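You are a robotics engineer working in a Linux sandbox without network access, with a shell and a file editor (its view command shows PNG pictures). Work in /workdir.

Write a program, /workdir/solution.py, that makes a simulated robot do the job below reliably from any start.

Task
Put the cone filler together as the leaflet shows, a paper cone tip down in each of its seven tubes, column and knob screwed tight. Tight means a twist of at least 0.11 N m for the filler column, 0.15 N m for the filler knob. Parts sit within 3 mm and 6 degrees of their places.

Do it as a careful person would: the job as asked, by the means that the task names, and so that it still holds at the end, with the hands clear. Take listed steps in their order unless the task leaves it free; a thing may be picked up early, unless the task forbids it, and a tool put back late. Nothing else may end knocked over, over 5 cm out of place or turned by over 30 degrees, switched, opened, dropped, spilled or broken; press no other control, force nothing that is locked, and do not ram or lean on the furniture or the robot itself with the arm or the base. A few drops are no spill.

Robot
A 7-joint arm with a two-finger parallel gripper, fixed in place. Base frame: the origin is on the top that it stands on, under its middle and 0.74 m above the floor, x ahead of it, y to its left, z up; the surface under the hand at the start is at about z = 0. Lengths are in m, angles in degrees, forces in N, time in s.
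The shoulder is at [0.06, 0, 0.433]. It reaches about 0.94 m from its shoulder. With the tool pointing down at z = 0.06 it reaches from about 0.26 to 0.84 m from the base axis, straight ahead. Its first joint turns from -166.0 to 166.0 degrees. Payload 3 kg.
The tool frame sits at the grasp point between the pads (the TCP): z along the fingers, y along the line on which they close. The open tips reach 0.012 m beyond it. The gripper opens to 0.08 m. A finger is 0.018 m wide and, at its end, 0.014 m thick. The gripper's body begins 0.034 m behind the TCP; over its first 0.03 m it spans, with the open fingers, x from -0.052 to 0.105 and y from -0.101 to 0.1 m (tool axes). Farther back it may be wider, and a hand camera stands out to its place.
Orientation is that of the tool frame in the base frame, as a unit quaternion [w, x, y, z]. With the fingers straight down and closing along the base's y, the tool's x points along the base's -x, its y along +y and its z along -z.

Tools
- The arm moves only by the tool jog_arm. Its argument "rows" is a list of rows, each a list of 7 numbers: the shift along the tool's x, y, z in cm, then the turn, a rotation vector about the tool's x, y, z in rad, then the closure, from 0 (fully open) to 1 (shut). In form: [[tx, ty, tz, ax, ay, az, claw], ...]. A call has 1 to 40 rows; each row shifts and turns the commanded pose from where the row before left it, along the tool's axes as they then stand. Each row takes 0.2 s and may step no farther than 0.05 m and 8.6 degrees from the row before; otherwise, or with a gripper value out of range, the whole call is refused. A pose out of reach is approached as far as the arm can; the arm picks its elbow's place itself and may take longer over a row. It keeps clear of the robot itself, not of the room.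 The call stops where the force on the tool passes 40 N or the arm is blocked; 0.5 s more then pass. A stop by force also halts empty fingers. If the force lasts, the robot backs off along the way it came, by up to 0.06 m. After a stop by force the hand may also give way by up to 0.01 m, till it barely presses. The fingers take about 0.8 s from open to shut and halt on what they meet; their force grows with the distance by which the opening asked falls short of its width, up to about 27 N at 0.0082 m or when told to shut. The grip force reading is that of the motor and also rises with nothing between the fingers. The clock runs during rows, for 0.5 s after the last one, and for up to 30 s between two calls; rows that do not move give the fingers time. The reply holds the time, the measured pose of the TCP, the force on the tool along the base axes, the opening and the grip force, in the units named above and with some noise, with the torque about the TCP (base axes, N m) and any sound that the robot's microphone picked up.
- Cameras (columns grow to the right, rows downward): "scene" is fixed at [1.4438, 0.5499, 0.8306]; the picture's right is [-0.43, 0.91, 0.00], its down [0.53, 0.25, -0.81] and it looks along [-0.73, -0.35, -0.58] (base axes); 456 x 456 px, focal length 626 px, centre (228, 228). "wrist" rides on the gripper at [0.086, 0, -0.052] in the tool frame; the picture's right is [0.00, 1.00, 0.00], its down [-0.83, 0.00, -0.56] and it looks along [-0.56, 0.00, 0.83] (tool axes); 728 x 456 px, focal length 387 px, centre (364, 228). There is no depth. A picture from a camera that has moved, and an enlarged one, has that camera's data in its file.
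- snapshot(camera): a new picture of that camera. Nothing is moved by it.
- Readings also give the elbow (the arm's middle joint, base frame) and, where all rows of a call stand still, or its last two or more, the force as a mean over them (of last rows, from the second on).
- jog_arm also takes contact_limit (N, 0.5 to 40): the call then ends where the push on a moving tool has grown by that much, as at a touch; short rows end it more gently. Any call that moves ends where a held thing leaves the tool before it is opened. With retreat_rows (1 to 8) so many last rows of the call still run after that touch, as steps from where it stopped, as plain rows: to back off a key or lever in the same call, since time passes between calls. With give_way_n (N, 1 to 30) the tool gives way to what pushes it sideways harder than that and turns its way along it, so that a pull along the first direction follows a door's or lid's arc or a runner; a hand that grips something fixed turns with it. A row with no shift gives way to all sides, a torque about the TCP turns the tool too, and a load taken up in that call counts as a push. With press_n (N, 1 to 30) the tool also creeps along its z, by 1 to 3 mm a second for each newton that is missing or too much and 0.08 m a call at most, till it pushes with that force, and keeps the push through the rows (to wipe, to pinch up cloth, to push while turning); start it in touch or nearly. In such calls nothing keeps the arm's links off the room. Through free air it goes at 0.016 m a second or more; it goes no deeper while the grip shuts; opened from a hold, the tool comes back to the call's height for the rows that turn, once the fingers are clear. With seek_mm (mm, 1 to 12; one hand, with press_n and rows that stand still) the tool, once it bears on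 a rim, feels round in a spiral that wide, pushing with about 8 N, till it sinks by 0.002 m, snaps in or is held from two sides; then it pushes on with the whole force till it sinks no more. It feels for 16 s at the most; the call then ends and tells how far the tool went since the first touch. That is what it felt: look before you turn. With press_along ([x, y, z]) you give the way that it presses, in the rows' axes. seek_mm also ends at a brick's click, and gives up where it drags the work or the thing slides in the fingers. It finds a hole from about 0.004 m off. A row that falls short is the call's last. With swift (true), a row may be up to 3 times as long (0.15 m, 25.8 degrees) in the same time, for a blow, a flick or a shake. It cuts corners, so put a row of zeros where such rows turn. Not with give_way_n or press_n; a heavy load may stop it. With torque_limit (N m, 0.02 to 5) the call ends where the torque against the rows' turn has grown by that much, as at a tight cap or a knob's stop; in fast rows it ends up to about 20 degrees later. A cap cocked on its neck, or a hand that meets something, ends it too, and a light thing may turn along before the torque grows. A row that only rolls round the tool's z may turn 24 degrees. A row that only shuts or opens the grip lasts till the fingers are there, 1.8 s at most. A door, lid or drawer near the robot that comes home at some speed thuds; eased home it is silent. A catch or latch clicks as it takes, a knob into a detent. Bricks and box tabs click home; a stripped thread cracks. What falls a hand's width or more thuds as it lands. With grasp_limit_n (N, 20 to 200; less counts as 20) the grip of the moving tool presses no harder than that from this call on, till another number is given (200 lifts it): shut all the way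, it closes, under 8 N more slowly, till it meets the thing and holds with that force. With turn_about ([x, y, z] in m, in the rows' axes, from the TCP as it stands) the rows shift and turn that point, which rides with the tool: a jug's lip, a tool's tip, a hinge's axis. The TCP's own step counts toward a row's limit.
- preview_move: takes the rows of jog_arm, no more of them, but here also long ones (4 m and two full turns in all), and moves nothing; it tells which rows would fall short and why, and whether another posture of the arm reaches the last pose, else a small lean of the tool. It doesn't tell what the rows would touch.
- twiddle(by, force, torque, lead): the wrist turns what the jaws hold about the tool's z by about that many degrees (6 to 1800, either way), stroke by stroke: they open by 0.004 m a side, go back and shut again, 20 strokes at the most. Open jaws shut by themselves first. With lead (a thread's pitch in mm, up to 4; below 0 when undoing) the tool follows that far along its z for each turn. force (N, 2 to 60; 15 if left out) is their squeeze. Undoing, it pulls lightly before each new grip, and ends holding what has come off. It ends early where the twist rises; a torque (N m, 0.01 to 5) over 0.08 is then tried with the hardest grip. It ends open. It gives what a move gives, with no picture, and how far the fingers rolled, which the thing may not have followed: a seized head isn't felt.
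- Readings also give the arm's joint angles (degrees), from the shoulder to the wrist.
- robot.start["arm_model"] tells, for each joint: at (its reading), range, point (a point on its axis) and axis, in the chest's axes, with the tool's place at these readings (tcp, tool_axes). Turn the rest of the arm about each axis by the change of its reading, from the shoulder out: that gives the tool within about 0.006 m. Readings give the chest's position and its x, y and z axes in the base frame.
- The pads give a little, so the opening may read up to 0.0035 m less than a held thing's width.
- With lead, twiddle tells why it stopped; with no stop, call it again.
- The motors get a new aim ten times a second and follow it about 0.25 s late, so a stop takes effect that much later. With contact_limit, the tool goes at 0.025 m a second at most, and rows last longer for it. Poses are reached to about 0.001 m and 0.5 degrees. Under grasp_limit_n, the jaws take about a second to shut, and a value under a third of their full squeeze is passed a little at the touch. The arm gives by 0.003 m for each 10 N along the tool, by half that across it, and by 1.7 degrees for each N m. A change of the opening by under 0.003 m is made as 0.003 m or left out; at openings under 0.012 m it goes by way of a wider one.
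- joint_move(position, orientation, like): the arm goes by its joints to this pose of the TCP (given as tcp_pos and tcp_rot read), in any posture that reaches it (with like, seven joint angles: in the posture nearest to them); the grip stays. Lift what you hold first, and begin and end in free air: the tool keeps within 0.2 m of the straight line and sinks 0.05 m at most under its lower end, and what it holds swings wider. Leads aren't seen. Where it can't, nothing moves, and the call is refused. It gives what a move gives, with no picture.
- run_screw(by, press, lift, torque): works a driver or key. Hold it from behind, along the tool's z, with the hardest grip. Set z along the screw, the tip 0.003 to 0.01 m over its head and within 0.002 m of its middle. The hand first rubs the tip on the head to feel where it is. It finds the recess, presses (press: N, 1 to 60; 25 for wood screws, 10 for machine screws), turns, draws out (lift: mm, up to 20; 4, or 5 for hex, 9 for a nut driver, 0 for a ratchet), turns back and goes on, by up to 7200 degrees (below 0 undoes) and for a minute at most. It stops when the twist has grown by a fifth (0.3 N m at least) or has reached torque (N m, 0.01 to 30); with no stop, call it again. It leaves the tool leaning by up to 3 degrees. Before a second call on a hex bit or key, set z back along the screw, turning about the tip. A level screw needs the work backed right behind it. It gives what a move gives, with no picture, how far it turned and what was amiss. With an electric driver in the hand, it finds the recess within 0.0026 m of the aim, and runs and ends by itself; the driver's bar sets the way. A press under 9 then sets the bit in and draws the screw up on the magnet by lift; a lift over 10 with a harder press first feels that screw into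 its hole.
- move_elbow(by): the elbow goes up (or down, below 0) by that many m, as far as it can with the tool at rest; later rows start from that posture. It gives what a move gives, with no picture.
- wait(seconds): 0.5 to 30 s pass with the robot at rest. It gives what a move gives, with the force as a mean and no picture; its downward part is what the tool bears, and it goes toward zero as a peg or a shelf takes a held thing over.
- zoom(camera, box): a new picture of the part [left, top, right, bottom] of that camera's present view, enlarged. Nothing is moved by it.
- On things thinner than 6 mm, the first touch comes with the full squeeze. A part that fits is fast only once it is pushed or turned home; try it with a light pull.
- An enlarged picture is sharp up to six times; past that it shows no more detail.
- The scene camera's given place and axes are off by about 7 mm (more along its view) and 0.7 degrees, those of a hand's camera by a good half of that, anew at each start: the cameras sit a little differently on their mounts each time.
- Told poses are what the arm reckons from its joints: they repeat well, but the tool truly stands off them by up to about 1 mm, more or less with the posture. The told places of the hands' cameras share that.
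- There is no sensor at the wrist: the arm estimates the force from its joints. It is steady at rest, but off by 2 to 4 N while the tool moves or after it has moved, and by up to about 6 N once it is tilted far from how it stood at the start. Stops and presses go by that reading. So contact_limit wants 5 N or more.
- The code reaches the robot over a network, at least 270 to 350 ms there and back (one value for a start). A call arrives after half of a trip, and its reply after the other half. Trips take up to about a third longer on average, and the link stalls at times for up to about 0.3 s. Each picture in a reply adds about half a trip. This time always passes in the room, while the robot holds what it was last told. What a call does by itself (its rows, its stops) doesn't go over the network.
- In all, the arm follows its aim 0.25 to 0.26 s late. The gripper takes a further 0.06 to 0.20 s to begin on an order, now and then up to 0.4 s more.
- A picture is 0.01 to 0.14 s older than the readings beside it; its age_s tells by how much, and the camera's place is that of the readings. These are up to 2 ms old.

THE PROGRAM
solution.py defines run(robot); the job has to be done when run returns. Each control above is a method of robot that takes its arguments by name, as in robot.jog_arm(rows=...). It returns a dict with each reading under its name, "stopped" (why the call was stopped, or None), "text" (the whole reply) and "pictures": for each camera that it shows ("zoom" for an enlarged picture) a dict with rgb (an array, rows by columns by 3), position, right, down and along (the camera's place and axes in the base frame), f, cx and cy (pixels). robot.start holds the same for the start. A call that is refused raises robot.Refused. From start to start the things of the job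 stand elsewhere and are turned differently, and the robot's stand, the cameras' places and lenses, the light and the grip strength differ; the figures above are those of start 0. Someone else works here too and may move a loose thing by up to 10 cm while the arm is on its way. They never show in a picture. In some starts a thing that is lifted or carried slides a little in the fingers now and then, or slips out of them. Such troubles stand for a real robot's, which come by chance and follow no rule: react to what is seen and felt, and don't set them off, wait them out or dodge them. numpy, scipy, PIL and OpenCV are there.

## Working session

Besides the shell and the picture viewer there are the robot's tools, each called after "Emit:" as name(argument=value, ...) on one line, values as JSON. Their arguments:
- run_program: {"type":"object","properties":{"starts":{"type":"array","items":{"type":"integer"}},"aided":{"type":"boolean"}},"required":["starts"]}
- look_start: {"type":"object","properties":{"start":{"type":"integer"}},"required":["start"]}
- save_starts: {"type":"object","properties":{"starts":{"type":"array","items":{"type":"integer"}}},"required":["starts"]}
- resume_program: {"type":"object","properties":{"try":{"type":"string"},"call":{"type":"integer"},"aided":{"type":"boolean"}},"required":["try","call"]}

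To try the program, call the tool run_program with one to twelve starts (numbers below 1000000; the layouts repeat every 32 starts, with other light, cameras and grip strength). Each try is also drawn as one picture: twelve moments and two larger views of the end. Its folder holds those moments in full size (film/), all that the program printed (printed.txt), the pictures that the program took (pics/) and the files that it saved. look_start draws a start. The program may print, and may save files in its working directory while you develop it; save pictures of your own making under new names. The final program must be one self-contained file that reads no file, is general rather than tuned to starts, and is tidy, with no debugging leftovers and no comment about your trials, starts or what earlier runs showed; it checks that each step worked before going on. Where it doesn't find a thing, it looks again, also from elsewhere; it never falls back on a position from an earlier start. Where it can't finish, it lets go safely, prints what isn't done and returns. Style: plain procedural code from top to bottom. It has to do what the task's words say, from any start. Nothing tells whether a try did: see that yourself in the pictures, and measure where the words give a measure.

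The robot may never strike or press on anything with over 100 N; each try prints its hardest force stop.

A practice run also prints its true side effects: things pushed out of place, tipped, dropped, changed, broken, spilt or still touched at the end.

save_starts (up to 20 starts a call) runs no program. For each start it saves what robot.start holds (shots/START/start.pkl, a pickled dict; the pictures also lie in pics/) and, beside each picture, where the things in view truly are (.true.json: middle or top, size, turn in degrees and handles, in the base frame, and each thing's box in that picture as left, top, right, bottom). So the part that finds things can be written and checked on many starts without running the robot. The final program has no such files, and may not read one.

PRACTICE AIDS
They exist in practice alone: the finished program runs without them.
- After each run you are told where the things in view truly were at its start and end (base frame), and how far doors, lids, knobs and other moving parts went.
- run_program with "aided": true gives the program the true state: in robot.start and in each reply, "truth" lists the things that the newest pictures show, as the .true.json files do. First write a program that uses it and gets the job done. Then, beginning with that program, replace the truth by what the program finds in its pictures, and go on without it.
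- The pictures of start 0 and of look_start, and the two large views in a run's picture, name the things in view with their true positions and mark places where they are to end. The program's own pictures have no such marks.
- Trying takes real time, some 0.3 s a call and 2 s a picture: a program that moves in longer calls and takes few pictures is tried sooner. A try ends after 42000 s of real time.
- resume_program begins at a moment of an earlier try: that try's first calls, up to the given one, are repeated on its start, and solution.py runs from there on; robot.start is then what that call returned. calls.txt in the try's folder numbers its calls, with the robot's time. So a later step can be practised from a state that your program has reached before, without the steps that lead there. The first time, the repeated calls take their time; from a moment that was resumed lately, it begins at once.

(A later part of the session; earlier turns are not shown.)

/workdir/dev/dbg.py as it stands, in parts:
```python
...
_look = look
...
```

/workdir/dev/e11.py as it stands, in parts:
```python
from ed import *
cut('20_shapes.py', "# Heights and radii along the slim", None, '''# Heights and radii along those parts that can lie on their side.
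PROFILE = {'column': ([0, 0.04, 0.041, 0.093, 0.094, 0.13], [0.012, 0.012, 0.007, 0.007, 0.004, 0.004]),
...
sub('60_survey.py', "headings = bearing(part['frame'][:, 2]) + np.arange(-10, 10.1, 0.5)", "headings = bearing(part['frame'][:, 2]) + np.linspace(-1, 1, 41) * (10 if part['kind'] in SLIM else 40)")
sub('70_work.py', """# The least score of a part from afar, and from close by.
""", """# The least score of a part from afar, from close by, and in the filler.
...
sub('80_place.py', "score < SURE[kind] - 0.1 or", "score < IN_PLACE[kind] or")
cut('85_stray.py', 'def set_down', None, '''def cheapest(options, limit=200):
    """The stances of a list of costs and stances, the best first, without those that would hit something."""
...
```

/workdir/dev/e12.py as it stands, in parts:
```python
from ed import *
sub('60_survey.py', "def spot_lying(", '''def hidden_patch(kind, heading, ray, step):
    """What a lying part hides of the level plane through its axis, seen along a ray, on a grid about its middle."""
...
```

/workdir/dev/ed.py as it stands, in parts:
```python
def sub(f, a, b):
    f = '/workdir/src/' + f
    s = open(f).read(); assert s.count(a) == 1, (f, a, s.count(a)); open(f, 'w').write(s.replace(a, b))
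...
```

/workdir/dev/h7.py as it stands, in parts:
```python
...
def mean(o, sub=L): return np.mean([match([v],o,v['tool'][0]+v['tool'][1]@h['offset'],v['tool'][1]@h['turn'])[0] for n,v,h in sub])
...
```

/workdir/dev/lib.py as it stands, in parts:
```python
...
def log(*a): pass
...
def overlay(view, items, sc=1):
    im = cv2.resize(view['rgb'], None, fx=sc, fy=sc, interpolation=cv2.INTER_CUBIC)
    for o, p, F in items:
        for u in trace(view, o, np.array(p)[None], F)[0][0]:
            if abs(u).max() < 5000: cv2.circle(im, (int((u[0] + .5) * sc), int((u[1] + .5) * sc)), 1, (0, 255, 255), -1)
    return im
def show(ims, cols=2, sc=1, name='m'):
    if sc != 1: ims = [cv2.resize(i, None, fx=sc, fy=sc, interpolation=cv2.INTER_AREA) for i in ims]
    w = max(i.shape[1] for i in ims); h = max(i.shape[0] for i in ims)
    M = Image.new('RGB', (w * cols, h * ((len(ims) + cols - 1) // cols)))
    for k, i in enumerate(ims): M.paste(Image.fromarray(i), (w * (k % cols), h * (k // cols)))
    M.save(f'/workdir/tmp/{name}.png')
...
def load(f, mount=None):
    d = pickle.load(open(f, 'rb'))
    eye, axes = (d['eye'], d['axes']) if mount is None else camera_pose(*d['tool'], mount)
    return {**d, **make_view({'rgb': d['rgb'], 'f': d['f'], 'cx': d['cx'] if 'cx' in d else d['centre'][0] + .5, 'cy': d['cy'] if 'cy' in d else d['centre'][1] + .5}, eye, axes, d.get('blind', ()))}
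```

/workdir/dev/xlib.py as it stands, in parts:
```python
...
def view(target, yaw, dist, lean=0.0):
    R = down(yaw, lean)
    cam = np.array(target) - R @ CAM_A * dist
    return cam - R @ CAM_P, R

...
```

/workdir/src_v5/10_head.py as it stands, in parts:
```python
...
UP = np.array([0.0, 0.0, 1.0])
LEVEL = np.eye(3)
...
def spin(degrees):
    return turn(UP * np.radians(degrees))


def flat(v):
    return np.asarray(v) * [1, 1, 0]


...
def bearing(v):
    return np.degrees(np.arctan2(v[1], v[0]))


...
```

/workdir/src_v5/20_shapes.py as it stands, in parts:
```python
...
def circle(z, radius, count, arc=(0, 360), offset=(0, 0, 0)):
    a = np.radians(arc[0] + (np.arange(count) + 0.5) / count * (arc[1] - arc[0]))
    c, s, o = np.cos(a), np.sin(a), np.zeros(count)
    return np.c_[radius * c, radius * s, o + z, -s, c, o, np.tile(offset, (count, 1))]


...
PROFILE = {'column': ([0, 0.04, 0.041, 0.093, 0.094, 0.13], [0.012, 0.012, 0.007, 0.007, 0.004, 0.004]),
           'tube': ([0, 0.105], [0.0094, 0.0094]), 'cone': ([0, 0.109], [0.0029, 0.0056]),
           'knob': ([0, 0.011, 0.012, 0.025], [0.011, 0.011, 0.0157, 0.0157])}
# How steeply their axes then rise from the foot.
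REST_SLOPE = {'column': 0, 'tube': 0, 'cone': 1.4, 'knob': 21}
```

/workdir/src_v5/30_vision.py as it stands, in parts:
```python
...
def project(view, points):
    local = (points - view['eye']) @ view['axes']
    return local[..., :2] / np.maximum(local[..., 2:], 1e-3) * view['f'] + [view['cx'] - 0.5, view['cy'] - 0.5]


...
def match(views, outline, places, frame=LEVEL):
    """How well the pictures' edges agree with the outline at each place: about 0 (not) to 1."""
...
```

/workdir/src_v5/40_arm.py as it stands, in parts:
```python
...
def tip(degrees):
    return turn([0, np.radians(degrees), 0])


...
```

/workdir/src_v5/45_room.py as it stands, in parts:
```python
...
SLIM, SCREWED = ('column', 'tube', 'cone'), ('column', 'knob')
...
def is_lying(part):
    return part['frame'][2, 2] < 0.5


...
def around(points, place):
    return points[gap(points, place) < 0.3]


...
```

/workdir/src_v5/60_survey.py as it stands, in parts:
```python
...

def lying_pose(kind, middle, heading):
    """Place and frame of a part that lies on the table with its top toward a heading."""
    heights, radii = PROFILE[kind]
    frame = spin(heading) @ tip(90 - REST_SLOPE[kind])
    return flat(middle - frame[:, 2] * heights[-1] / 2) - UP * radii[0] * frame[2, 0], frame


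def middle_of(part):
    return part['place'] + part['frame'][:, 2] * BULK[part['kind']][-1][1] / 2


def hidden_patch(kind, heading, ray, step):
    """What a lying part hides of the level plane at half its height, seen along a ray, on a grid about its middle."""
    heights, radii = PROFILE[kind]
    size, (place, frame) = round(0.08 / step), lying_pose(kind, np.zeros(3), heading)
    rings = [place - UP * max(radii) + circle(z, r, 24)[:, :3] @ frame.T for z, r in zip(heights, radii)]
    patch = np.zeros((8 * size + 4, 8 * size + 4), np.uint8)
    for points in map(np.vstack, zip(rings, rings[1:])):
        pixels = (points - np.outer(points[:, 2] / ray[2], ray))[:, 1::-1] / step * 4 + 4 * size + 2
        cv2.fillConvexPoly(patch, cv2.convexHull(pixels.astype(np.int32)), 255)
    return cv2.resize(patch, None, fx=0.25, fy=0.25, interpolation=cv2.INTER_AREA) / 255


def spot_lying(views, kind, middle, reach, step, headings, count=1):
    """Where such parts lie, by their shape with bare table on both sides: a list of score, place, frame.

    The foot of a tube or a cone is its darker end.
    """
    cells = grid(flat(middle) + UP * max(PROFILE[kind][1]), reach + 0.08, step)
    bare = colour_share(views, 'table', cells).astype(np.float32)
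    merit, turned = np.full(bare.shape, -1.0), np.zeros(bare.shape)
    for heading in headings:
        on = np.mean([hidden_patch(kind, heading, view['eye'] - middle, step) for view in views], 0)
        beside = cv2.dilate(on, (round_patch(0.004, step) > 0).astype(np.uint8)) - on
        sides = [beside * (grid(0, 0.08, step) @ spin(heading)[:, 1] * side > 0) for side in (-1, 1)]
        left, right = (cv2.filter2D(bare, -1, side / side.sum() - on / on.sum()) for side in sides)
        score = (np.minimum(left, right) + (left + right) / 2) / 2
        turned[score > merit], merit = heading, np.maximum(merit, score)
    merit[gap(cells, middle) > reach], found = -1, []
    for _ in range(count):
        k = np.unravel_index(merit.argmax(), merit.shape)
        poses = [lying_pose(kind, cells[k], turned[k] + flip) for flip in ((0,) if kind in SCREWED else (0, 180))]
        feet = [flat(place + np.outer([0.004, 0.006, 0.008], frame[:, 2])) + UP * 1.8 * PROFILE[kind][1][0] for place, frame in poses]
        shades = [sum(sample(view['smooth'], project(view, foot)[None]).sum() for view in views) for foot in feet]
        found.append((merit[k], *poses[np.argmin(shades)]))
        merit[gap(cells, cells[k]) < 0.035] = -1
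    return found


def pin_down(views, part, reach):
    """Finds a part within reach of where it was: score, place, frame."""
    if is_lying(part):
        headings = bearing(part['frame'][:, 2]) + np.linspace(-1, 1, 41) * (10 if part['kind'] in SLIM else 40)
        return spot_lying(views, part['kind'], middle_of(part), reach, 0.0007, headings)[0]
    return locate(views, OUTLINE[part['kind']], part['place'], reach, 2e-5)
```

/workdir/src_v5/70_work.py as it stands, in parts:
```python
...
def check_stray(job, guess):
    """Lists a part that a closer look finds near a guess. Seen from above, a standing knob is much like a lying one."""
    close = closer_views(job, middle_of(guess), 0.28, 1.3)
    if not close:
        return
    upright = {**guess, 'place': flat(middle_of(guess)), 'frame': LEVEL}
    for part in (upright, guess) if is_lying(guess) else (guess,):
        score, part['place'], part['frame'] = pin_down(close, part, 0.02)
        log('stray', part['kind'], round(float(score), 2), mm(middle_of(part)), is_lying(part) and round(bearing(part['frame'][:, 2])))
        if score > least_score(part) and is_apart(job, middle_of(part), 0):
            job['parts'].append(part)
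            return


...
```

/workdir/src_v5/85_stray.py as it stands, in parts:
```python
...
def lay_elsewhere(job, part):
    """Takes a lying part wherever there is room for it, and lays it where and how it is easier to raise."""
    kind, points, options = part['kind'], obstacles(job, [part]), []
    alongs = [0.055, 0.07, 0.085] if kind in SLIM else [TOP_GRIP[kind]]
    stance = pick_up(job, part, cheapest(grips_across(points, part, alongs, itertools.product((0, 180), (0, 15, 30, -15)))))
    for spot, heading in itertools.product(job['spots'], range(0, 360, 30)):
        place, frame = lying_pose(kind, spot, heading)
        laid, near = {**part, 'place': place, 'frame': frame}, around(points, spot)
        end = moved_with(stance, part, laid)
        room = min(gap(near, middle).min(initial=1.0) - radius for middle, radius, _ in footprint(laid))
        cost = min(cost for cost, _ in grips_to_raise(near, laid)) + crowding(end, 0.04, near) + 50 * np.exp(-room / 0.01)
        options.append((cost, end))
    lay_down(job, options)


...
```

View /workdir/tmp/m.png

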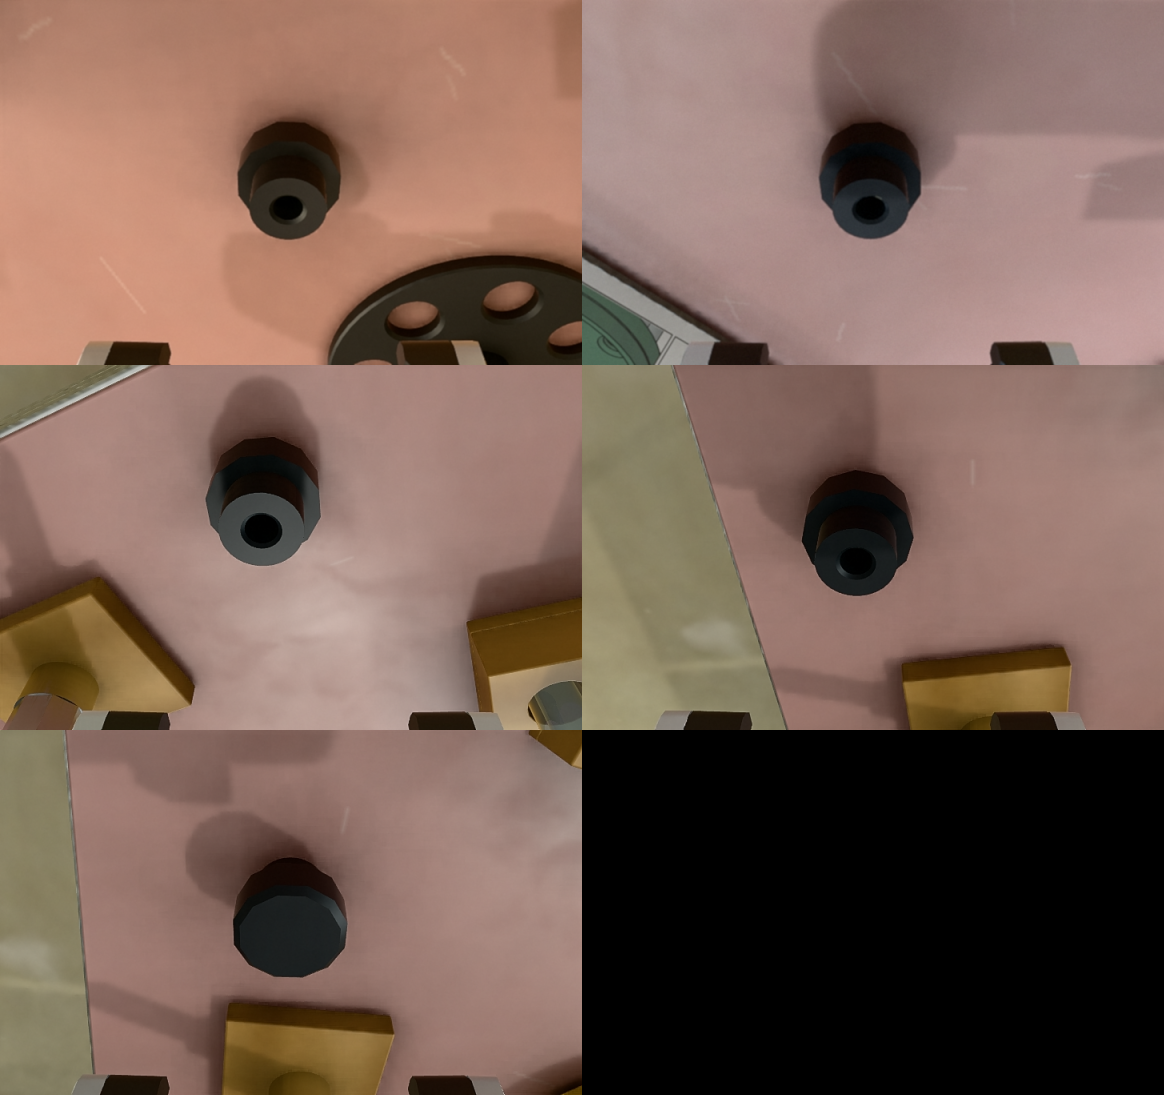

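```bash
cd /workdir; cat dev/k2.py; cat dev/lib.py; grep -n 'look\|^stray\|^cheapest\|^sight\|DROP' runs/046_start12/log.txt | sed -n 18,48p | cut -c1-150; echo; grep -n 'look\|^stray\|^cheapest\|^sight\|DROP' runs/046_start7/log.txt | sed -n 18,90p | cut -c1-120 | grep -B2 -v look
```

```text
from lib import *
import re
ims=[]
for d in ('/workdir/runs/045_start64','/workdir/runs/045_start66','/workdir/runs/040_start6'):
    looks=[]; last=None
    for l in open(d+'/log.txt'):
        if l.startswith('  look'): looks.append(int(l.split()[1]))
        m=re.match(r'stray knob (?:[\d.]+ )+(\[.*?\]) (-?\d+)',l)
        ks=None
        if m: 
            mid=np.array(eval(m[1]))/1000; part={'kind':'knob'}; part['place'],part['frame']=lying_pose('knob',mid,float(m[2])); ks=looks[-2:]; reach=.02
            if last is not None and gap(last,mid)<.002: ks=None
            last=mid
        elif l.startswith('sight knob') and l.rstrip().endswith('15.7]'): ks=looks[-1:]; reach=.015
        if ks:
            vs=[load(f'{d}/{k:03d}_look.pkl') for k in ks]
            s,part['place'],part['frame']=pin_down(vs,part,reach)
            print(d[-7:],ks,round(float(s),2),mm(middle_of(part)),round(bearing(part['frame'][:,2])))
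            v=vs[-1]; im=overlay(v,[(np.vstack([circle(z,r,24) for z,r in zip(*PROFILE['knob'])]),part['place'],part['frame'])],2)
            x,y=np.clip((project(v,middle_of(part))*2).astype(int),[130,130],[1456-130,912-130]); ims.append(im[y-130:y+130,x-130:x+130])
show(ims,6)
import glob, pickle, json, time, sys
from PIL import Image
def log(*a): pass
def mm(v): return np.round(np.asarray(v) * 1000, 1).tolist()
for f in sorted(glob.glob('/workdir/src/[0-9]*.py')): exec(compile(open(f).read(), f, 'exec'))
def overlay(view, items, sc=1):
    im = cv2.resize(view['rgb'], None, fx=sc, fy=sc, interpolation=cv2.INTER_CUBIC)
    for o, p, F in items:
        for u in trace(view, o, np.array(p)[None], F)[0][0]:
            if abs(u).max() < 5000: cv2.circle(im, (int((u[0] + .5) * sc), int((u[1] + .5) * sc)), 1, (0, 255, 255), -1)
    return im
def show(ims, cols=2, sc=1, name='m'):
    if sc != 1: ims = [cv2.resize(i, None, fx=sc, fy=sc, interpolation=cv2.INTER_AREA) for i in ims]
    w = max(i.shape[1] for i in ims); h = max(i.shape[0] for i in ims)
    M = Image.new('RGB', (w * cols, h * ((len(ims) + cols - 1) // cols)))
    for k, i in enumerate(ims): M.paste(Image.fromarray(i), (w * (k % cols), h * (k // cols)))
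    M.save(f'/workdir/tmp/{name}.png')
def truth(i, name):
    return [t for t in json.load(open(f'/workdir/shots/{i % 32}/pics/000_scene.true.json'))['things'] if t['name'] == name]
def load(f, mount=None):
    d = pickle.load(open(f, 'rb'))
    eye, axes = (d['eye'], d['axes']) if mount is None else camera_pose(*d['tool'], mount)
    return {**d, **make_view({'rgb': d['rgb'], 'f': d['f'], 'cx': d['cx'] if 'cx' in d else d['centre'][0] + .5, 'cy': d['cy'] if 'cy' in d else d['centre'][1] + .5}, eye, axes, d.get('blind', ()))}
72:sight knob 0.94 [2.3, -0.1, 0.0] [305.1, -302.3, 0.0]
74:  look 17
75:sight knob 0.89 [0.2, -0.1, 0.0] [305.2, -302.4, 0.0]
80:cheapest [(0.8, [0.53, -0.0, 0.05, -36.02, 43.29]), (0.8, [0.53, -0.0, 0.05, -48.02, 43.29])]
87:DROP knob [521.7, 11.5, 34.6]
94:  look 18
97:  look 19
101:  look 20
104:  look 21
107:  look 22
110:  look 23
113:  look 24
124:  look 25
127:  look 26
131:  look 27
134:  look 28
138:  look 29
141:  look 30
142:stray knob 0.35 [517.6, -15.7, 12.5] False
143:stray knob 0.74 [512.8, -14.2, 14.7] 78
146:cheapest [(59435674.9, [0.51, -0.01, 0.02, 258.0, -22.0]), (81167554.2, [0.51, -0.01, 0.02, 78.0, 42.0])]
147:cheapest [(0.4, [0.51, -0.01, 0.01, 78.0, 0.0]), (1.1, [0.51, -0.01, 0.02, 78.0, 15.0])]
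156:cheapest [(18.5, [0.54, -0.19, 0.01, 90.0, 0.0]), (23.7, [0.51, -0.24, 0.01, 90.0, 0.0])]
165:cheapest [(13.2, [0.54, -0.19, 0.02, 90.02, 42.0]), (2694.5, [0.54, -0.19, 0.02, 270.02, -22.0])]
176:cheapest [(2.5, [0.29, -0.31, 0.02, 66.33, -22.0]), (2.7, [0.29, -0.31, 0.02, 78.33, -22.0])]
192:  look 31
193:sight knob 0.46 [-0.7, -15.4, 0.0] [287.3, -326.6, 0.0]
199:  look 32
202:  look 33
206:  look 34
209:  look 35

69:sight knob 0.89 [1.5, 0.6, 0.0] [639.6, 157.9, 0.0]
71:  look 17
72:sight knob 0.89 [0.5, -0.0, 0.0] [640.1, 157.9, 0.0]
77:cheapest [(1.0, [0.41, -0.08, 0.05, 35.67, 48.53]), (1.1, [0.41, -0.08, 0.05, 23.67, 48.53])]
83:DROP knob [402.2, -86.1, 34.3]
--
131:  look 28
140:  look 29
141:sight knob 0.45 [-1.4, 2.0, 0.0] [401.4, -65.9, 0.0]
--
191:  look 41
194:  look 42
195:stray knob 0.42 [403.8, -63.2, 12.5] False
196:stray knob 0.72 [404.1, -66.7, 14.7] -176
200:cheapest [(88.4, [0.4, -0.07, 0.02, -176.0, 42.0]), (162492.0, [0.4, -0.07, 0.02, 4.0, -22.0])]
201:cheapest [(1.7, [0.4, -0.07, 0.02, 4.0, 15.0]), (1.9, [0.4, -0.07, 0.01, -176.0, 0.0])]
212:cheapest [(21.4, [0.41, 0.07, 0.02, 90.0, 15.0]), (26.5, [0.63, -0.08, 0.02, -120.0, 15.0])]
223:cheapest [(11.4, [0.41, 0.07, 0.02, -90.12, 42.0]), (65.9, [0.41, 0.07, 0.02, 89.88, -22.0])]
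237:cheapest [(3.9, [0.41, 0.07, 0.02, 83.81, -22.0]), (16.1, [0.41, 0.07, 0.02, 71.81, -22.0])]
260:  look 43
261:sight knob 0.47 [-8.3, -1.9, -0.0] [402.7, 70.6, -0.0]
--
311:  look 55
316:  look 56
317:stray knob 0.51 [398.1, 75.7, 12.5] False
318:stray knob 0.73 [396.2, 74.6, 14.7] -34
322:cheapest [(61.1, [0.4, 0.07, 0.02, -34.0, 42.0]), (5706.5, [0.4, 0.07, 0.02, 146.0, -22.0])]
323:cheapest [(0.9, [0.4, 0.07, 0.01, 146.0, 0.0]), (2.7, [0.4, 0.07, 0.02, -34.0, 30.0])]
334:cheapest [(11.2, [0.41, -0.07, 0.01, 270.0, 0.0]), (13.0, [0.41, -0.07, 0.01, 300.0, 0.0])]
344:cheapest [(10.7, [0.41, -0.07, 0.02, 90.05, 42.0]), (987.0, [0.41, -0.07, 0.02, 270.05, -22.0])]
358:cheapest [(6.8, [0.45, -0.09, 0.02, -48.5, -22.0]), (8.1, [0.45, -0.09, 0.02, -60.5, -22.0])]
379:  look 57
380:sight knob 0.93 [-4.8, 3.3, 0.0] [446.0, -82.9, 0.0]
382:  look 58
383:sight knob 0.89 [0.2, -0.1, 0.0] [446.1, -83.0, 0.0]
388:cheapest [(1.0, [0.41, -0.08, 0.05, 35.67, 47.37]), (1.3, [0.41, -0.08, 0.05, 47.67, 47.37])]
395:DROP knob [403.9, -89.7, 36.2]
```

```bash
cd /workdir/dev; python3 - <<'E'
from lib import *
ims=[]
for s,ks,mid,h in ((12,(29,30),[512.8,-14.2,14.7],78),(7,(41,42),[404.1,-66.7,14.7],-176),(7,(55,56),[396.2,74.6,14.7],-34),(7,(29,43),None,0)):
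    d=f'/workdir/runs/046_start{s}'
    for k in ks:
        v=load(f'{d}/{k:03d}_look.pkl')
        if mid is None:
            ims.append(cv2.resize(v['rgb'][78:378,214:514],(300,300))); continue
        part={'kind':'knob'}; part['place'],part['frame']=lying_pose('knob',np.array(mid)/1000,h)
        im=overlay(v,[(np.vstack([circle(z,r,24) for z,r in zip(*PROFILE['knob'])]),part['place'],part['frame'])],3)
        raw=cv2.resize(v['rgb'],None,fx=3,fy=3,interpolation=cv2.INTER_CUBIC); raw=(255*(raw/255.)**.55).astype(np.uint8)
        x,y=np.clip((project(v,middle_of(part))*3).astype(int),[150,150],[2184-150,1368-150]); ims+= [im[y-150:y+150,x-150:x+150],raw[y-150:y+150,x-150:x+150]]
show(ims,4)
E
sed -n 146,192p ../runs/046_start12/log.txt | cut -c1-200
```

```text
cheapest [(59435674.9, [0.51, -0.01, 0.02, 258.0, -22.0]), (81167554.2, [0.51, -0.01, 0.02, 78.0, 42.0])]
cheapest [(0.4, [0.51, -0.01, 0.01, 78.0, 0.0]), (1.1, [0.51, -0.01, 0.02, 78.0, 15.0])]
  #86 jog_ t181 [551.0, -15.2, 204.3, -182.0, 10.0] q [-12, 14, 9, 145, -8, 11, -174] F [-0.4, -0.5, -0.2] M [0.14, -0.11, -0.05] w 0.0444 0.0  
way 4.1 0.204 40.0
  #87 join t184 [513.8, -8.4, 199.8, 78.1, -0.1] q [6, 11, -6, 146, 3, 23, -81] F [1.8, 0.6, 1.9] M [0.14, 0.09, 0.01] w 0.0444 0.1  
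  #88 join t186 [513.6, -9.0, 83.3, 78.1, 0.2] q [0, 31, -1, 141, 2, 7, -81] F [-1.3, -0.2, 1.9] M [0.07, -0.26, 0.07] w 0.0444 0.1  
  #89 jog_ t187 [514.1, -8.4, 42.5, 78.1, 0.2] q [0, 39, 0, 138, 2, 3, -80] F [-1.1, -0.6, 2.1] M [0.23, -0.15, 0.21] w 0.0444 0.0  
  #90 jog_ t189 [514.3, -8.5, 14.1, 78.1, 0.2] q [-1, 44, 0, 135, 1, 1, -80] F [-0.9, -0.6, 2.3] M [0.07, -0.16, 0.19] w 0.0444 0.0  
  #91 jog_ t191 [514.3, -8.5, 14.2, 78.1, 0.1] q [-1, 44, 0, 135, 1, 1, -80] F [-1.3, -0.9, 2.6] M [0.08, -0.2, 0.19] w 0.0338 28.8  
  #92 jog_ t193 [514.0, -8.6, 49.3, 78.1, 0.2] q [-1, 37, 0, 139, 1, 4, -80] F [-0.9, -0.9, 0.1] M [0.06, -0.1, 0.08] w 0.0338 28.8  
cheapest [(18.5, [0.54, -0.19, 0.01, 90.0, 0.0]), (23.7, [0.51, -0.24, 0.01, 90.0, 0.0])]
way 32.3 0.203 5.6
  #93 join t195 [514.0, -8.8, 168.5, 78.1, 0.0] q [-2, 16, 0, 146, 0, 18, -79] F [-1.0, 0.6, -0.4] M [0.05, 0.0, 0.04] w 0.0338 28.6  
  #94 join t197 [526.2, -101.9, 201.2, 84.0, -0.2] q [-12, 13, 0, 142, 0, 25, -97] F [0.8, -0.4, -0.5] M [0.1, 0.17, -0.06] w 0.0338 29.1  
  #95 join t198 [537.7, -194.7, 173.0, -269.8, 0.1] q [-18, 22, -4, 134, 3, 24, -114] F [-2.2, 0.5, 0.1] M [0.06, -0.21, 0.15] w 0.0338 29.3  
  #96 join t200 [538.4, -194.8, 54.0, -269.8, 0.1] q [-20, 41, -1, 128, 4, 12, -115] F [-0.9, 0.6, 1.1] M [-0.04, 0.01, 0.1] w 0.0338 29.4  
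  #97 jog_ t203 [538.4, -194.4, 14.3, -269.8, 0.1] q [-21, 47, -1, 124, 3, 9, -115] F [0.4, -0.1, 3.8] M [0.19, 0.02, 0.06] w 0.0338 28.9  
  #98 jog_ t204 [538.1, -194.5, 14.0, -269.8, 0.1] q [-21, 47, -1, 124, 3, 9, -115] F [-0.3, -0.8, 2.4] M [0.19, -0.04, 0.09] w 0.0538 0.0  
  #99 jog_ t205 [537.7, -194.3, 52.9, -269.8, 0.1] q [-21, 41, -1, 128, 2, 12, -114] F [-0.1, -0.3, -0.6] M [0.17, 0.06, 0.03] w 0.0538 0.1  
cheapest [(13.2, [0.54, -0.19, 0.02, 90.02, 42.0]), (2694.5, [0.54, -0.19, 0.02, 270.02, -22.0])]
  #100 jog_ t206 [538.5, -194.6, 53.8, -269.8, 0.1] q [-21, 41, -1, 128, 2, 12, -114] F [-0.6, -0.7, -0.1] M [0.23, 0.05, 0.02] w 0.0439 0.1  
way 47.0 0.2 5.6
  #101 join t208 [537.9, -194.7, 144.2, 89.8, 0.2] q [-27, 26, 4, 133, -6, 21, -108] F [0.1, -0.7, 0.5] M [0.24, 0.01, -0.11] w 0.0439 0.1  
  #102 join t210 [538.4, -194.3, 199.9, 89.8, 10.4] q [-22, 18, 0, 136, -24, 25, -90] F [-0.8, 0.4, 1.2] M [0.26, 0.06, -0.19] w 0.0439 0.1  
  #103 join t212 [539.0, -194.4, 200.1, 90.0, 41.8] q [-4, 20, -11, 133, -70, 40, -42] F [0.2, 1.8, 0.1] M [0.23, 0.16, -0.15] w 0.0439 0.1  
  #104 join t214 [538.6, -194.4, 86.1, -269.9, 42.2] q [7, 40, -22, 126, -73, 29, -30] F [1.2, 0.8, 0.3] M [0.39, 0.31, -0.02] w 0.0439 0.0  
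  #105 jog_ t215 [538.7, -194.4, 44.8, 89.9, 42.2] q [7, 47, -22, 121, -75, 27, -25] F [-1.8, 2.1, 0.0] M [0.32, 0.04, 0.18] w 0.0439 0.0  
  #106 jog_ t218 [538.5, -194.9, 16.4, 89.9, 42.2] q [7, 52, -22, 118, -76, 26, -23] F [-0.4, 0.8, -0.7] M [0.31, 0.08, 0.07] w 0.0439 0.2  
  #107 jog_ t219 [538.6, -194.9, 16.5, -269.9, 42.1] q [7, 52, -22, 118, -76, 26, -23] F [-0.4, 0.6, -0.8] M [0.32, 0.08, 0.06] w 0.0338 28.6  
  #108 jog_ t221 [538.3, -194.7, 51.7, 89.9, 42.1] q [7, 46, -22, 122, -75, 27, -26] F [-0.6, -0.4, -0.5] M [0.42, 0.01, -0.07] w 0.0338 28.3  
cheapest [(2.5, [0.29, -0.31, 0.02, 66.33, -22.0]), (2.7, [0.29, -0.31, 0.02, 78.33, -22.0])]
way 19.6 0.203 23.0
  #109 join t223 [538.6, -194.5, 171.1, 90.0, 42.1] q [2, 25, -16, 132, -71, 36, -39] F [0.1, -0.2, -1.1] M [0.45, 0.12, -0.15] w 0.0338 28.3  
  #110 join t225 [476.1, -223.7, 201.9, 84.1, 26.1] q [-20, 13, -6, 142, -58, 28, -57] F [1.4, 0.9, -0.5] M [0.24, 0.23, 0.06] w 0.0338 28.6  
  #111 join t228 [287.7, -310.4, 203.1, 66.2, -21.9] q [-48, 6, -10, 149, 29, 42, -149] F [1.2, 0.8, 0.0] M [-0.02, 0.04, 0.11] w 0.0338 29.0  
  #112 join t230 [288.8, -310.2, 123.4, 66.4, -22.0] q [-54, 21, -2, 146, 39, 32, -159] F [-0.8, -0.1, 1.9] M [0.02, -0.11, 0.18] w 0.0338 29.0  
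  #113 join t231 [288.1, -310.3, 62.5, 66.5, -21.7] q [-64, 32, 7, 142, 38, 23, -160] F [-1.2, -1.4, 2.3] M [0.12, -0.11, 0.1] w 0.0338 28.6  
  #114 jog_ t234 [288.3, -310.4, 23.3, 66.4, -22.2] q [-66, 40, 9, 138, 39, 20, -163] F [-0.1, -0.4, 1.3] M [-0.04, -0.03, 0.26] w 0.0338 28.9  
  #115 jog_ t235 [288.3, -310.5, 23.0, 66.4, -22.2] q [-66, 40, 9, 138, 39, 20, -163] F [-0.2, -0.2, 1.6] M [-0.06, -0.04, 0.25] w 0.0538 0.0  
  #116 jog_ t236 [288.1, -310.0, 62.6, 66.5, -22.1] q [-65, 32, 8, 142, 38, 23, -161] F [-1.4, -0.7, 0.7] M [0.09, -0.08, -0.08] w 0.0538 0.1  
grips [(2.7, [66.0, 0.0]), (3.1, [-222.0, 0.0]), (3.4, [6.0, 0.0])]
  #117 jog_ t239 [288.1, -310.1, 62.8, 66.5, -22.1] q [-65, 32, 8, 142, 38, 23, -161] F [-0.9, -0.7, 0.7] M [0.08, -0.05, -0.06] w 0.0439 0.0  
way 6.5 0.2 24.7
  #118 join t240 [288.1, -309.8, 154.0, 66.3, -21.8] q [-71, 15, 13, 148, 28, 33, -150] F [0.4, 0.5, 1.4] M [-0.15, -0.08, 0.1] w 0.0439 0.0  
  #119 join t242 [287.5, -310.5, 200.2, 66.5, -10.8] q [-66, 4, 10, 154, 18, 29, -138] F [1.5, 0.9, 1.0] M [0.08, -0.03, 0.09] w 0.0439 0.0  
  #120 join t244 [288.3, -311.1, 90.1, 66.2, -0.1] q [-53, 26, 0, 154, 2, 1, -121] F [0.1, -0.3, 2.0] M [0.06, 0.0, 0.06] w 0.0439 0.0  
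  look 31
```

View /workdir/tmp/m.png

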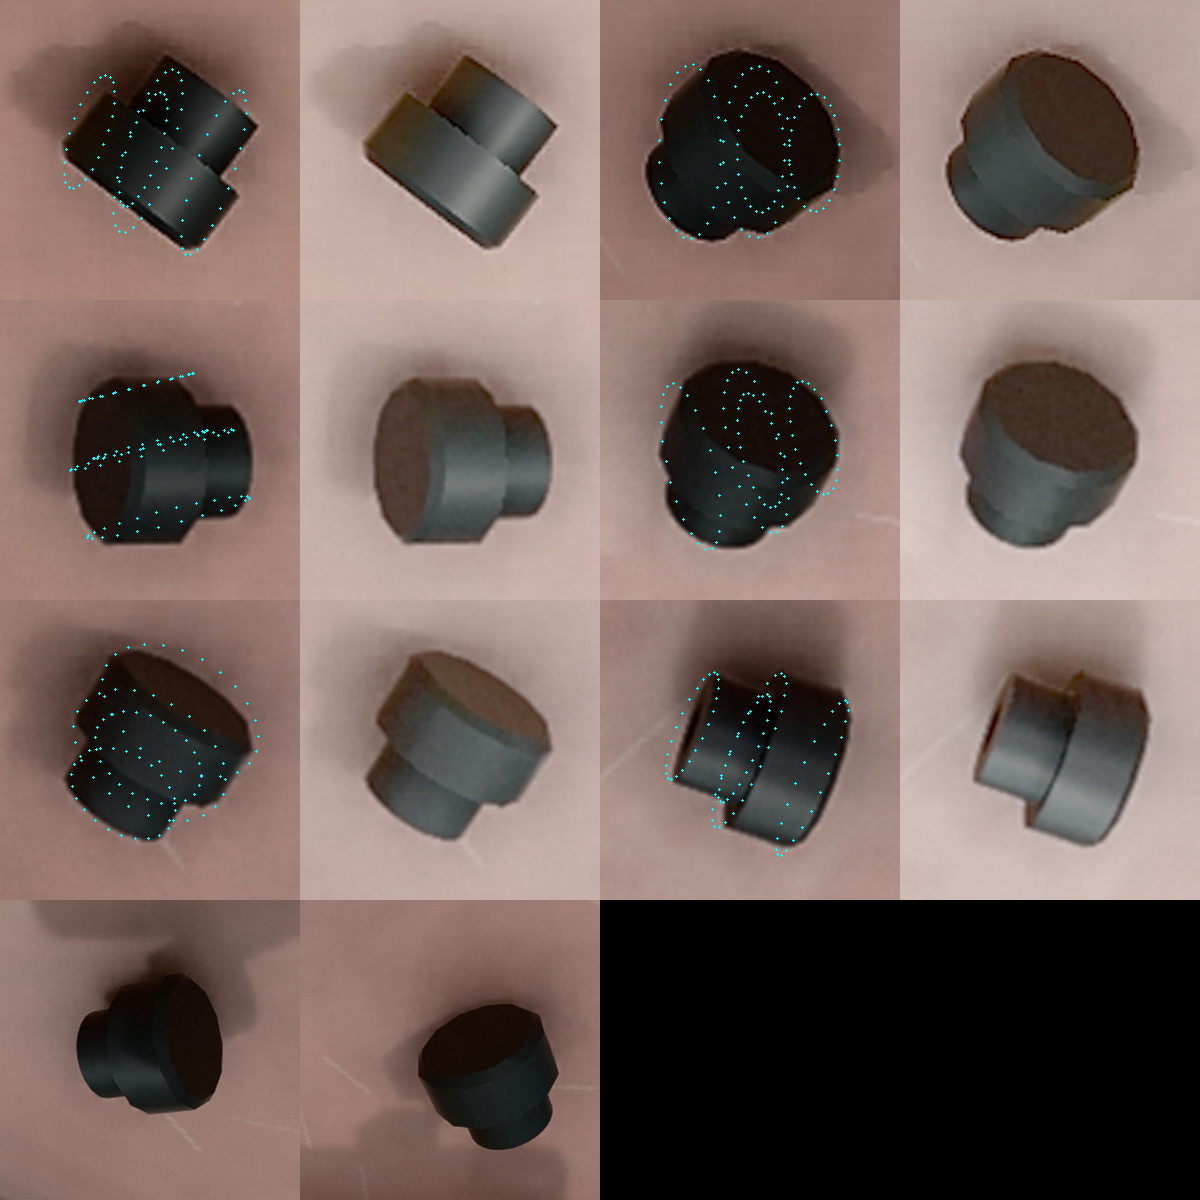

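```bash
cd /workdir/dev; cat > k3.py <<'E'
from lib import *
import re, lib
def rest(kind, middle, heading, slope):
    heights, radii = map(np.array, PROFILE[kind])
    frame = spin(heading) @ tip(90 - slope)
    return flat(middle - frame[:, 2] * heights[-1] / 2) + UP * (radii * abs(frame[2, 0]) - heights * frame[2, 2]).max(), frame
cases=[]
for d in sorted(glob.glob('/workdir/runs/04[056]_start*')):
    looks=[]; seen=set()
    for l in open(d+'/log.txt'):
        if l.startswith('  look'): looks.append(int(l.split()[1]))
        m=re.match(r'stray knob (?:[\d.]+ )+(\[.*?\])',l)
        if m and looks[-1] not in seen: seen.add(looks[-1]); cases.append((d,looks[-2:],np.array(eval(m[1]))/1000))
ims=[]
for d,ks,mid in cases:
    vs=[load(f'{d}/{k:03d}_look.pkl') for k in ks]; res=[]; t=time.time()
    for slope in (21,0,90,-90):
        lib.lying_pose=lambda k,m,h: rest(k,m,h,slope)
        s,p,f=spot_lying(vs,'knob',mid,0.02,0.0007,np.arange(0,360,5) if abs(slope)<90 else [0])[0]
        res.append((s,p,f,slope))
    print(d[-11:],ks,[(r[3],round(float(r[0]),3),round(bearing(r[2][:,2]))) for r in res],'%.1f'%(time.time()-t))
    s,p,f,slope=max(res,key=lambda r:r[0])
    for v in vs:
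        im=overlay(v,[(np.vstack([circle(z,r,24) for z,r in zip(*PROFILE['knob'])]),p,f)],2)
        x,y=np.clip((project(v,p+f[:,2]*.0125)*2).astype(int),[100,100],[1456-100,912-100]); ims.append(im[y-100:y+100,x-100:x+100])
show(ims,6)
E
python3 k3.py
```

```text
/040_start6 [7, 8] [(21, 0.745, -85), (0, 0.774, -80), (90, 0.719, 0), (-90, 0.586, 0)] 2.2
045_start64 [94, 95] [(21, 0.844, -145), (0, 0.79, -140), (90, 0.782, 0), (-90, 0.757, 0)] 2.2
045_start64 [109, 110] [(21, 0.845, -145), (0, 0.804, -140), (90, 0.779, 0), (-90, 0.747, 0)] 2.1
045_start64 [124, 125] [(21, 0.194, 100), (0, 0.218, 100), (90, 0.071, 0), (-90, 0.057, 0)] 2.1
045_start64 [126, 127] [(21, 0.836, -140), (0, 0.779, -140), (90, 0.782, 0), (-90, 0.737, 0)] 2.1
045_start64 [128, 129] [(21, 0.841, -140), (0, 0.786, -140), (90, 0.776, 0), (-90, 0.753, 0)] 2.1
045_start66 [55, 56] [(21, 0.833, 65), (0, 0.8, 180), (90, 0.763, 0), (-90, 0.619, 0)] 2.2
045_start66 [70, 71] [(21, 0.818, 65), (0, 0.792, 180), (90, 0.761, 0), (-90, 0.608, 0)] 2.1
045_start66 [85, 86] [(21, 0.826, 65), (0, 0.799, 180), (90, 0.766, 0), (-90, 0.61, 0)] 2.1
045_start66 [100, 101] [(21, 0.829, 65), (0, 0.792, -55), (90, 0.761, 0), (-90, 0.616, 0)] 2.2
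045_start66 [119, 120] [(21, 0.838, 60), (0, 0.798, 170), (90, 0.762, 0), (-90, 0.629, 0)] 2.2
045_start68 [98, 99] [(21, 0.189, 135), (0, 0.225, 140), (90, 0.08, 0), (-90, 0.081, 0)] 2.1
045_start68 [100, 101] [(21, 0.187, 140), (0, 0.193, 140), (90, 0.075, 0), (-90, 0.064, 0)] 2.0
045_start68 [102, 103] [(21, 0.322, -60), (0, 0.38, -55), (90, 0.225, 0), (-90, 0.192, 0)] 2.0
045_start68 [104, 105] [(21, 0.305, 0), (0, 0.334, 0), (90, 0.302, 0), (-90, 0.256, 0)] 2.0
045_start68 [106, 107] [(21, 0.29, 65), (0, 0.322, -110), (90, 0.237, 0), (-90, 0.203, 0)] 2.0
045_start68 [127, 128] [(21, 0.204, -40), (0, 0.208, 140), (90, 0.082, 0), (-90, 0.072, 0)] 2.1
045_start68 [129, 130] [(21, 0.304, -5), (0, 0.33, -5), (90, 0.313, 0), (-90, 0.274, 0)] 2.0
045_start68 [131, 132] [(21, 0.201, -40), (0, 0.206, 140), (90, 0.081, 0), (-90, 0.071, 0)] 2.0
045_start68 [133, 134] [(21, 0.334, -60), (0, 0.383, -60), (90, 0.229, 0), (-90, 0.212, 0)] 2.0
045_start68 [135, 136] [(21, 0.288, 20), (0, 0.322, -165), (90, 0.242, 0), (-90, 0.19, 0)] 2.0
045_start68 [148, 149] [(21, 0.203, -40), (0, 0.206, 140), (90, 0.08, 0), (-90, 0.071, 0)] 2.1
045_start68 [150, 151] [(21, 0.188, 140), (0, 0.196, 140), (90, 0.075, 0), (-90, 0.065, 0)] 2.1
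045_start68 [152, 153] [(21, 0.288, -140), (0, 0.327, 40), (90, 0.215, 0), (-90, 0.193, 0)] 2.1
045_start68 [154, 155] [(21, 0.291, 65), (0, 0.325, -110), (90, 0.237, 0), (-90, 0.201, 0)] 2.0
045_start68 [156, 157] [(21, 0.316, 145), (0, 0.376, 140), (90, 0.248, 0), (-90, 0.243, 0)] 2.0
046_start12 [29, 30] [(21, 0.755, -45), (0, 0.792, -40), (90, 0.74, 0), (-90, 0.6, 0)] 2.0
/046_start2 [29, 30] [(21, 0.693, 180), (0, 0.754, -70), (90, 0.705, 0), (-90, 0.556, 0)] 2.1
/046_start2 [31, 32] [(21, 0.7, -70), (0, 0.752, -70), (90, 0.714, 0), (-90, 0.55, 0)] 2.1
/046_start7 [41, 42] [(21, 0.816, 70), (0, 0.769, -50), (90, 0.754, 0), (-90, 0.642, 0)] 2.1
/046_start7 [55, 56] [(21, 0.73, -35), (0, 0.764, -40), (90, 0.684, 0), (-90, 0.621, 0)] 2.1
```

View /workdir/tmp/m.png

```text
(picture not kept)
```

```bash
cd /workdir/dev; grep -n 'REST_SLOPE\|lying_pose\|hidden_patch\|spot_lying' ../src/*.py | cut -c1-170; python3 - <<'E'
from ed import *
sub('20_shapes.py','''# How steeply their axes then rise from the foot.
REST_SLOPE = {'column': 0, 'tube': 0, 'cone': 1.4, 'knob': 21}''','''# How steeply their axes can then rise from the foot. The knob may also come to rest on its head.
REST_SLOPES = {'column': (0,), 'tube': (0,), 'cone': (1.4,), 'knob': (89, 21, 0, -89)}''')
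sub('60_survey.py','''def lying_pose(kind, middle, heading):
    """Place and frame of a part that lies on the table with its top toward a heading."""
    heights, radii = PROFILE[kind]
    frame = spin(heading) @ tip(90 - REST_SLOPE[kind])
    return flat(middle - frame[:, 2] * heights[-1] / 2) - UP * radii[0] * frame[2, 0], frame
''','''def lying_pose(kind, middle, heading, slope):
    """Place and frame of a part that lies on the table with its top toward a heading."""
    heights, radii = np.array(PROFILE[kind])
    frame = spin(heading) @ tip(90 - slope)
    return flat(middle - frame[:, 2] * heights[-1] / 2) - UP * (radii * frame[2, 0] + heights * frame[2, 2]).min(), frame
''')
sub('60_survey.py','def hidden_patch(kind, heading, ray, step):','def hidden_patch(kind, heading, slope, ray, step):')
sub('60_survey.py',"lying_pose(kind, np.zeros(3), heading)","lying_pose(kind, np.zeros(3), heading, slope)")
sub('60_survey.py','''    merit, turned = np.full(bare.shape, -1.0), np.zeros(bare.shape)
    for heading in headings:
        on = np.mean([hidden_patch(kind, heading, view['eye'] - middle, step) for view in views], 0)
''','''    merit, angles = np.full(bare.shape, -1.0), np.zeros((*bare.shape, 2))
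    for heading, slope in itertools.product(headings, REST_SLOPES[kind]):
        on = np.mean([hidden_patch(kind, heading, slope, view['eye'] - middle, step) for view in views], 0)
''')
sub('60_survey.py',"turned[score > merit], merit = heading, np.maximum(merit, score)","angles[score > merit], merit = (heading, slope), np.maximum(merit, score)")
sub('60_survey.py',"lying_pose(kind, cells[k], turned[k] + flip) for flip","lying_pose(kind, cells[k], *(angles[k] + [flip, 0])) for flip")
sub('60_survey.py',"np.linspace(-1, 1, 41) * (10 if part['kind'] in SLIM else 40)","(np.arange(-10, 10.1, 0.5) if part['kind'] in SLIM else np.arange(0, 360, 5))")
sub('85_stray.py','''    for spot, heading in itertools.product(job['spots'], range(0, 360, 30)):
        place, frame = lying_pose(kind, spot, heading)
        laid, near = {**part, 'place': place, 'frame': frame}, around(points, spot)
''','''    for free, swing in itertools.product(job['spots'], map(spin, range(0, 360, 30))):
        laid = {**part, 'place': free + swing @ (part['place'] - flat(middle_of(part))), 'frame': swing @ part['frame']}
        near = around(points, free)
''')
sub('70_work.py','''    """Lists a part that a closer look finds near a guess. Seen from above, a standing knob is much like a lying one."""
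''','''    """Lists a part that a closer look finds near a guess. From afar, a knob looks much the same whichever way up it is."""
''')
sub('70_work.py','''    upright = {**guess, 'place': flat(middle_of(guess)), 'frame': LEVEL}
    for part in (upright, guess) if is_lying(guess) else (guess,):
''','''    upright = {**guess, 'place': flat(middle_of(guess)), 'frame': LEVEL} if is_lying(guess) else guess
    lying = {**guess, 'place': flat(middle_of(guess)), 'frame': tip(90)} if guess['kind'] == 'knob' else guess
    for part in (upright, lying):
''')
E
sed -n '/^def check_stray/,/^def note_strays/p' ../src/70_work.py
```

```text
../src/20_shapes.py:60:REST_SLOPE = {'column': 0, 'tube': 0, 'cone': 1.4, 'knob': 21}
../src/60_survey.py:89:def lying_pose(kind, middle, heading):
../src/60_survey.py:92:    frame = spin(heading) @ tip(90 - REST_SLOPE[kind])
../src/60_survey.py:100:def hidden_patch(kind, heading, ray, step):
../src/60_survey.py:103:    size, (place, frame) = round(0.08 / step), lying_pose(kind, np.zeros(3), heading)
../src/60_survey.py:112:def spot_lying(views, kind, middle, reach, step, headings, count=1):
../src/60_survey.py:121:        on = np.mean([hidden_patch(kind, heading, view['eye'] - middle, step) for view in views], 0)
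../src/60_survey.py:130:        poses = [lying_pose(kind, cells[k], turned[k] + flip) for flip in ((0,) if kind in SCREWED else (0, 180))]
../src/60_survey.py:142:        return spot_lying(views, part['kind'], middle_of(part), reach, 0.0007, headings)[0]
../src/70_work.py:200:    found += spot_lying(views, kind, middle, 0.5, 0.002, np.arange(0, 360, 4), 5)
../src/85_stray.py:73:        place, frame = lying_pose(kind, spot, heading)
def check_stray(job, guess):
    """Lists a part that a closer look finds near a guess. From afar, a knob looks much the same whichever way up it is."""
    close = closer_views(job, middle_of(guess), 0.28, 1.3)
    if not close:
        return
    upright = {**guess, 'place': flat(middle_of(guess)), 'frame': LEVEL} if is_lying(guess) else guess
    lying = {**guess, 'place': flat(middle_of(guess)), 'frame': tip(90)} if guess['kind'] == 'knob' else guess
    for part in (upright, lying):
        score, part['place'], part['frame'] = pin_down(close, part, 0.02)
        log('stray', part['kind'], round(float(score), 2), mm(middle_of(part)), is_lying(part) and round(bearing(part['frame'][:, 2])))
        if score > least_score(part) and is_apart(job, middle_of(part), 0):
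            job['parts'].append(part)
            return


def note_strays(job, views, kind):
```

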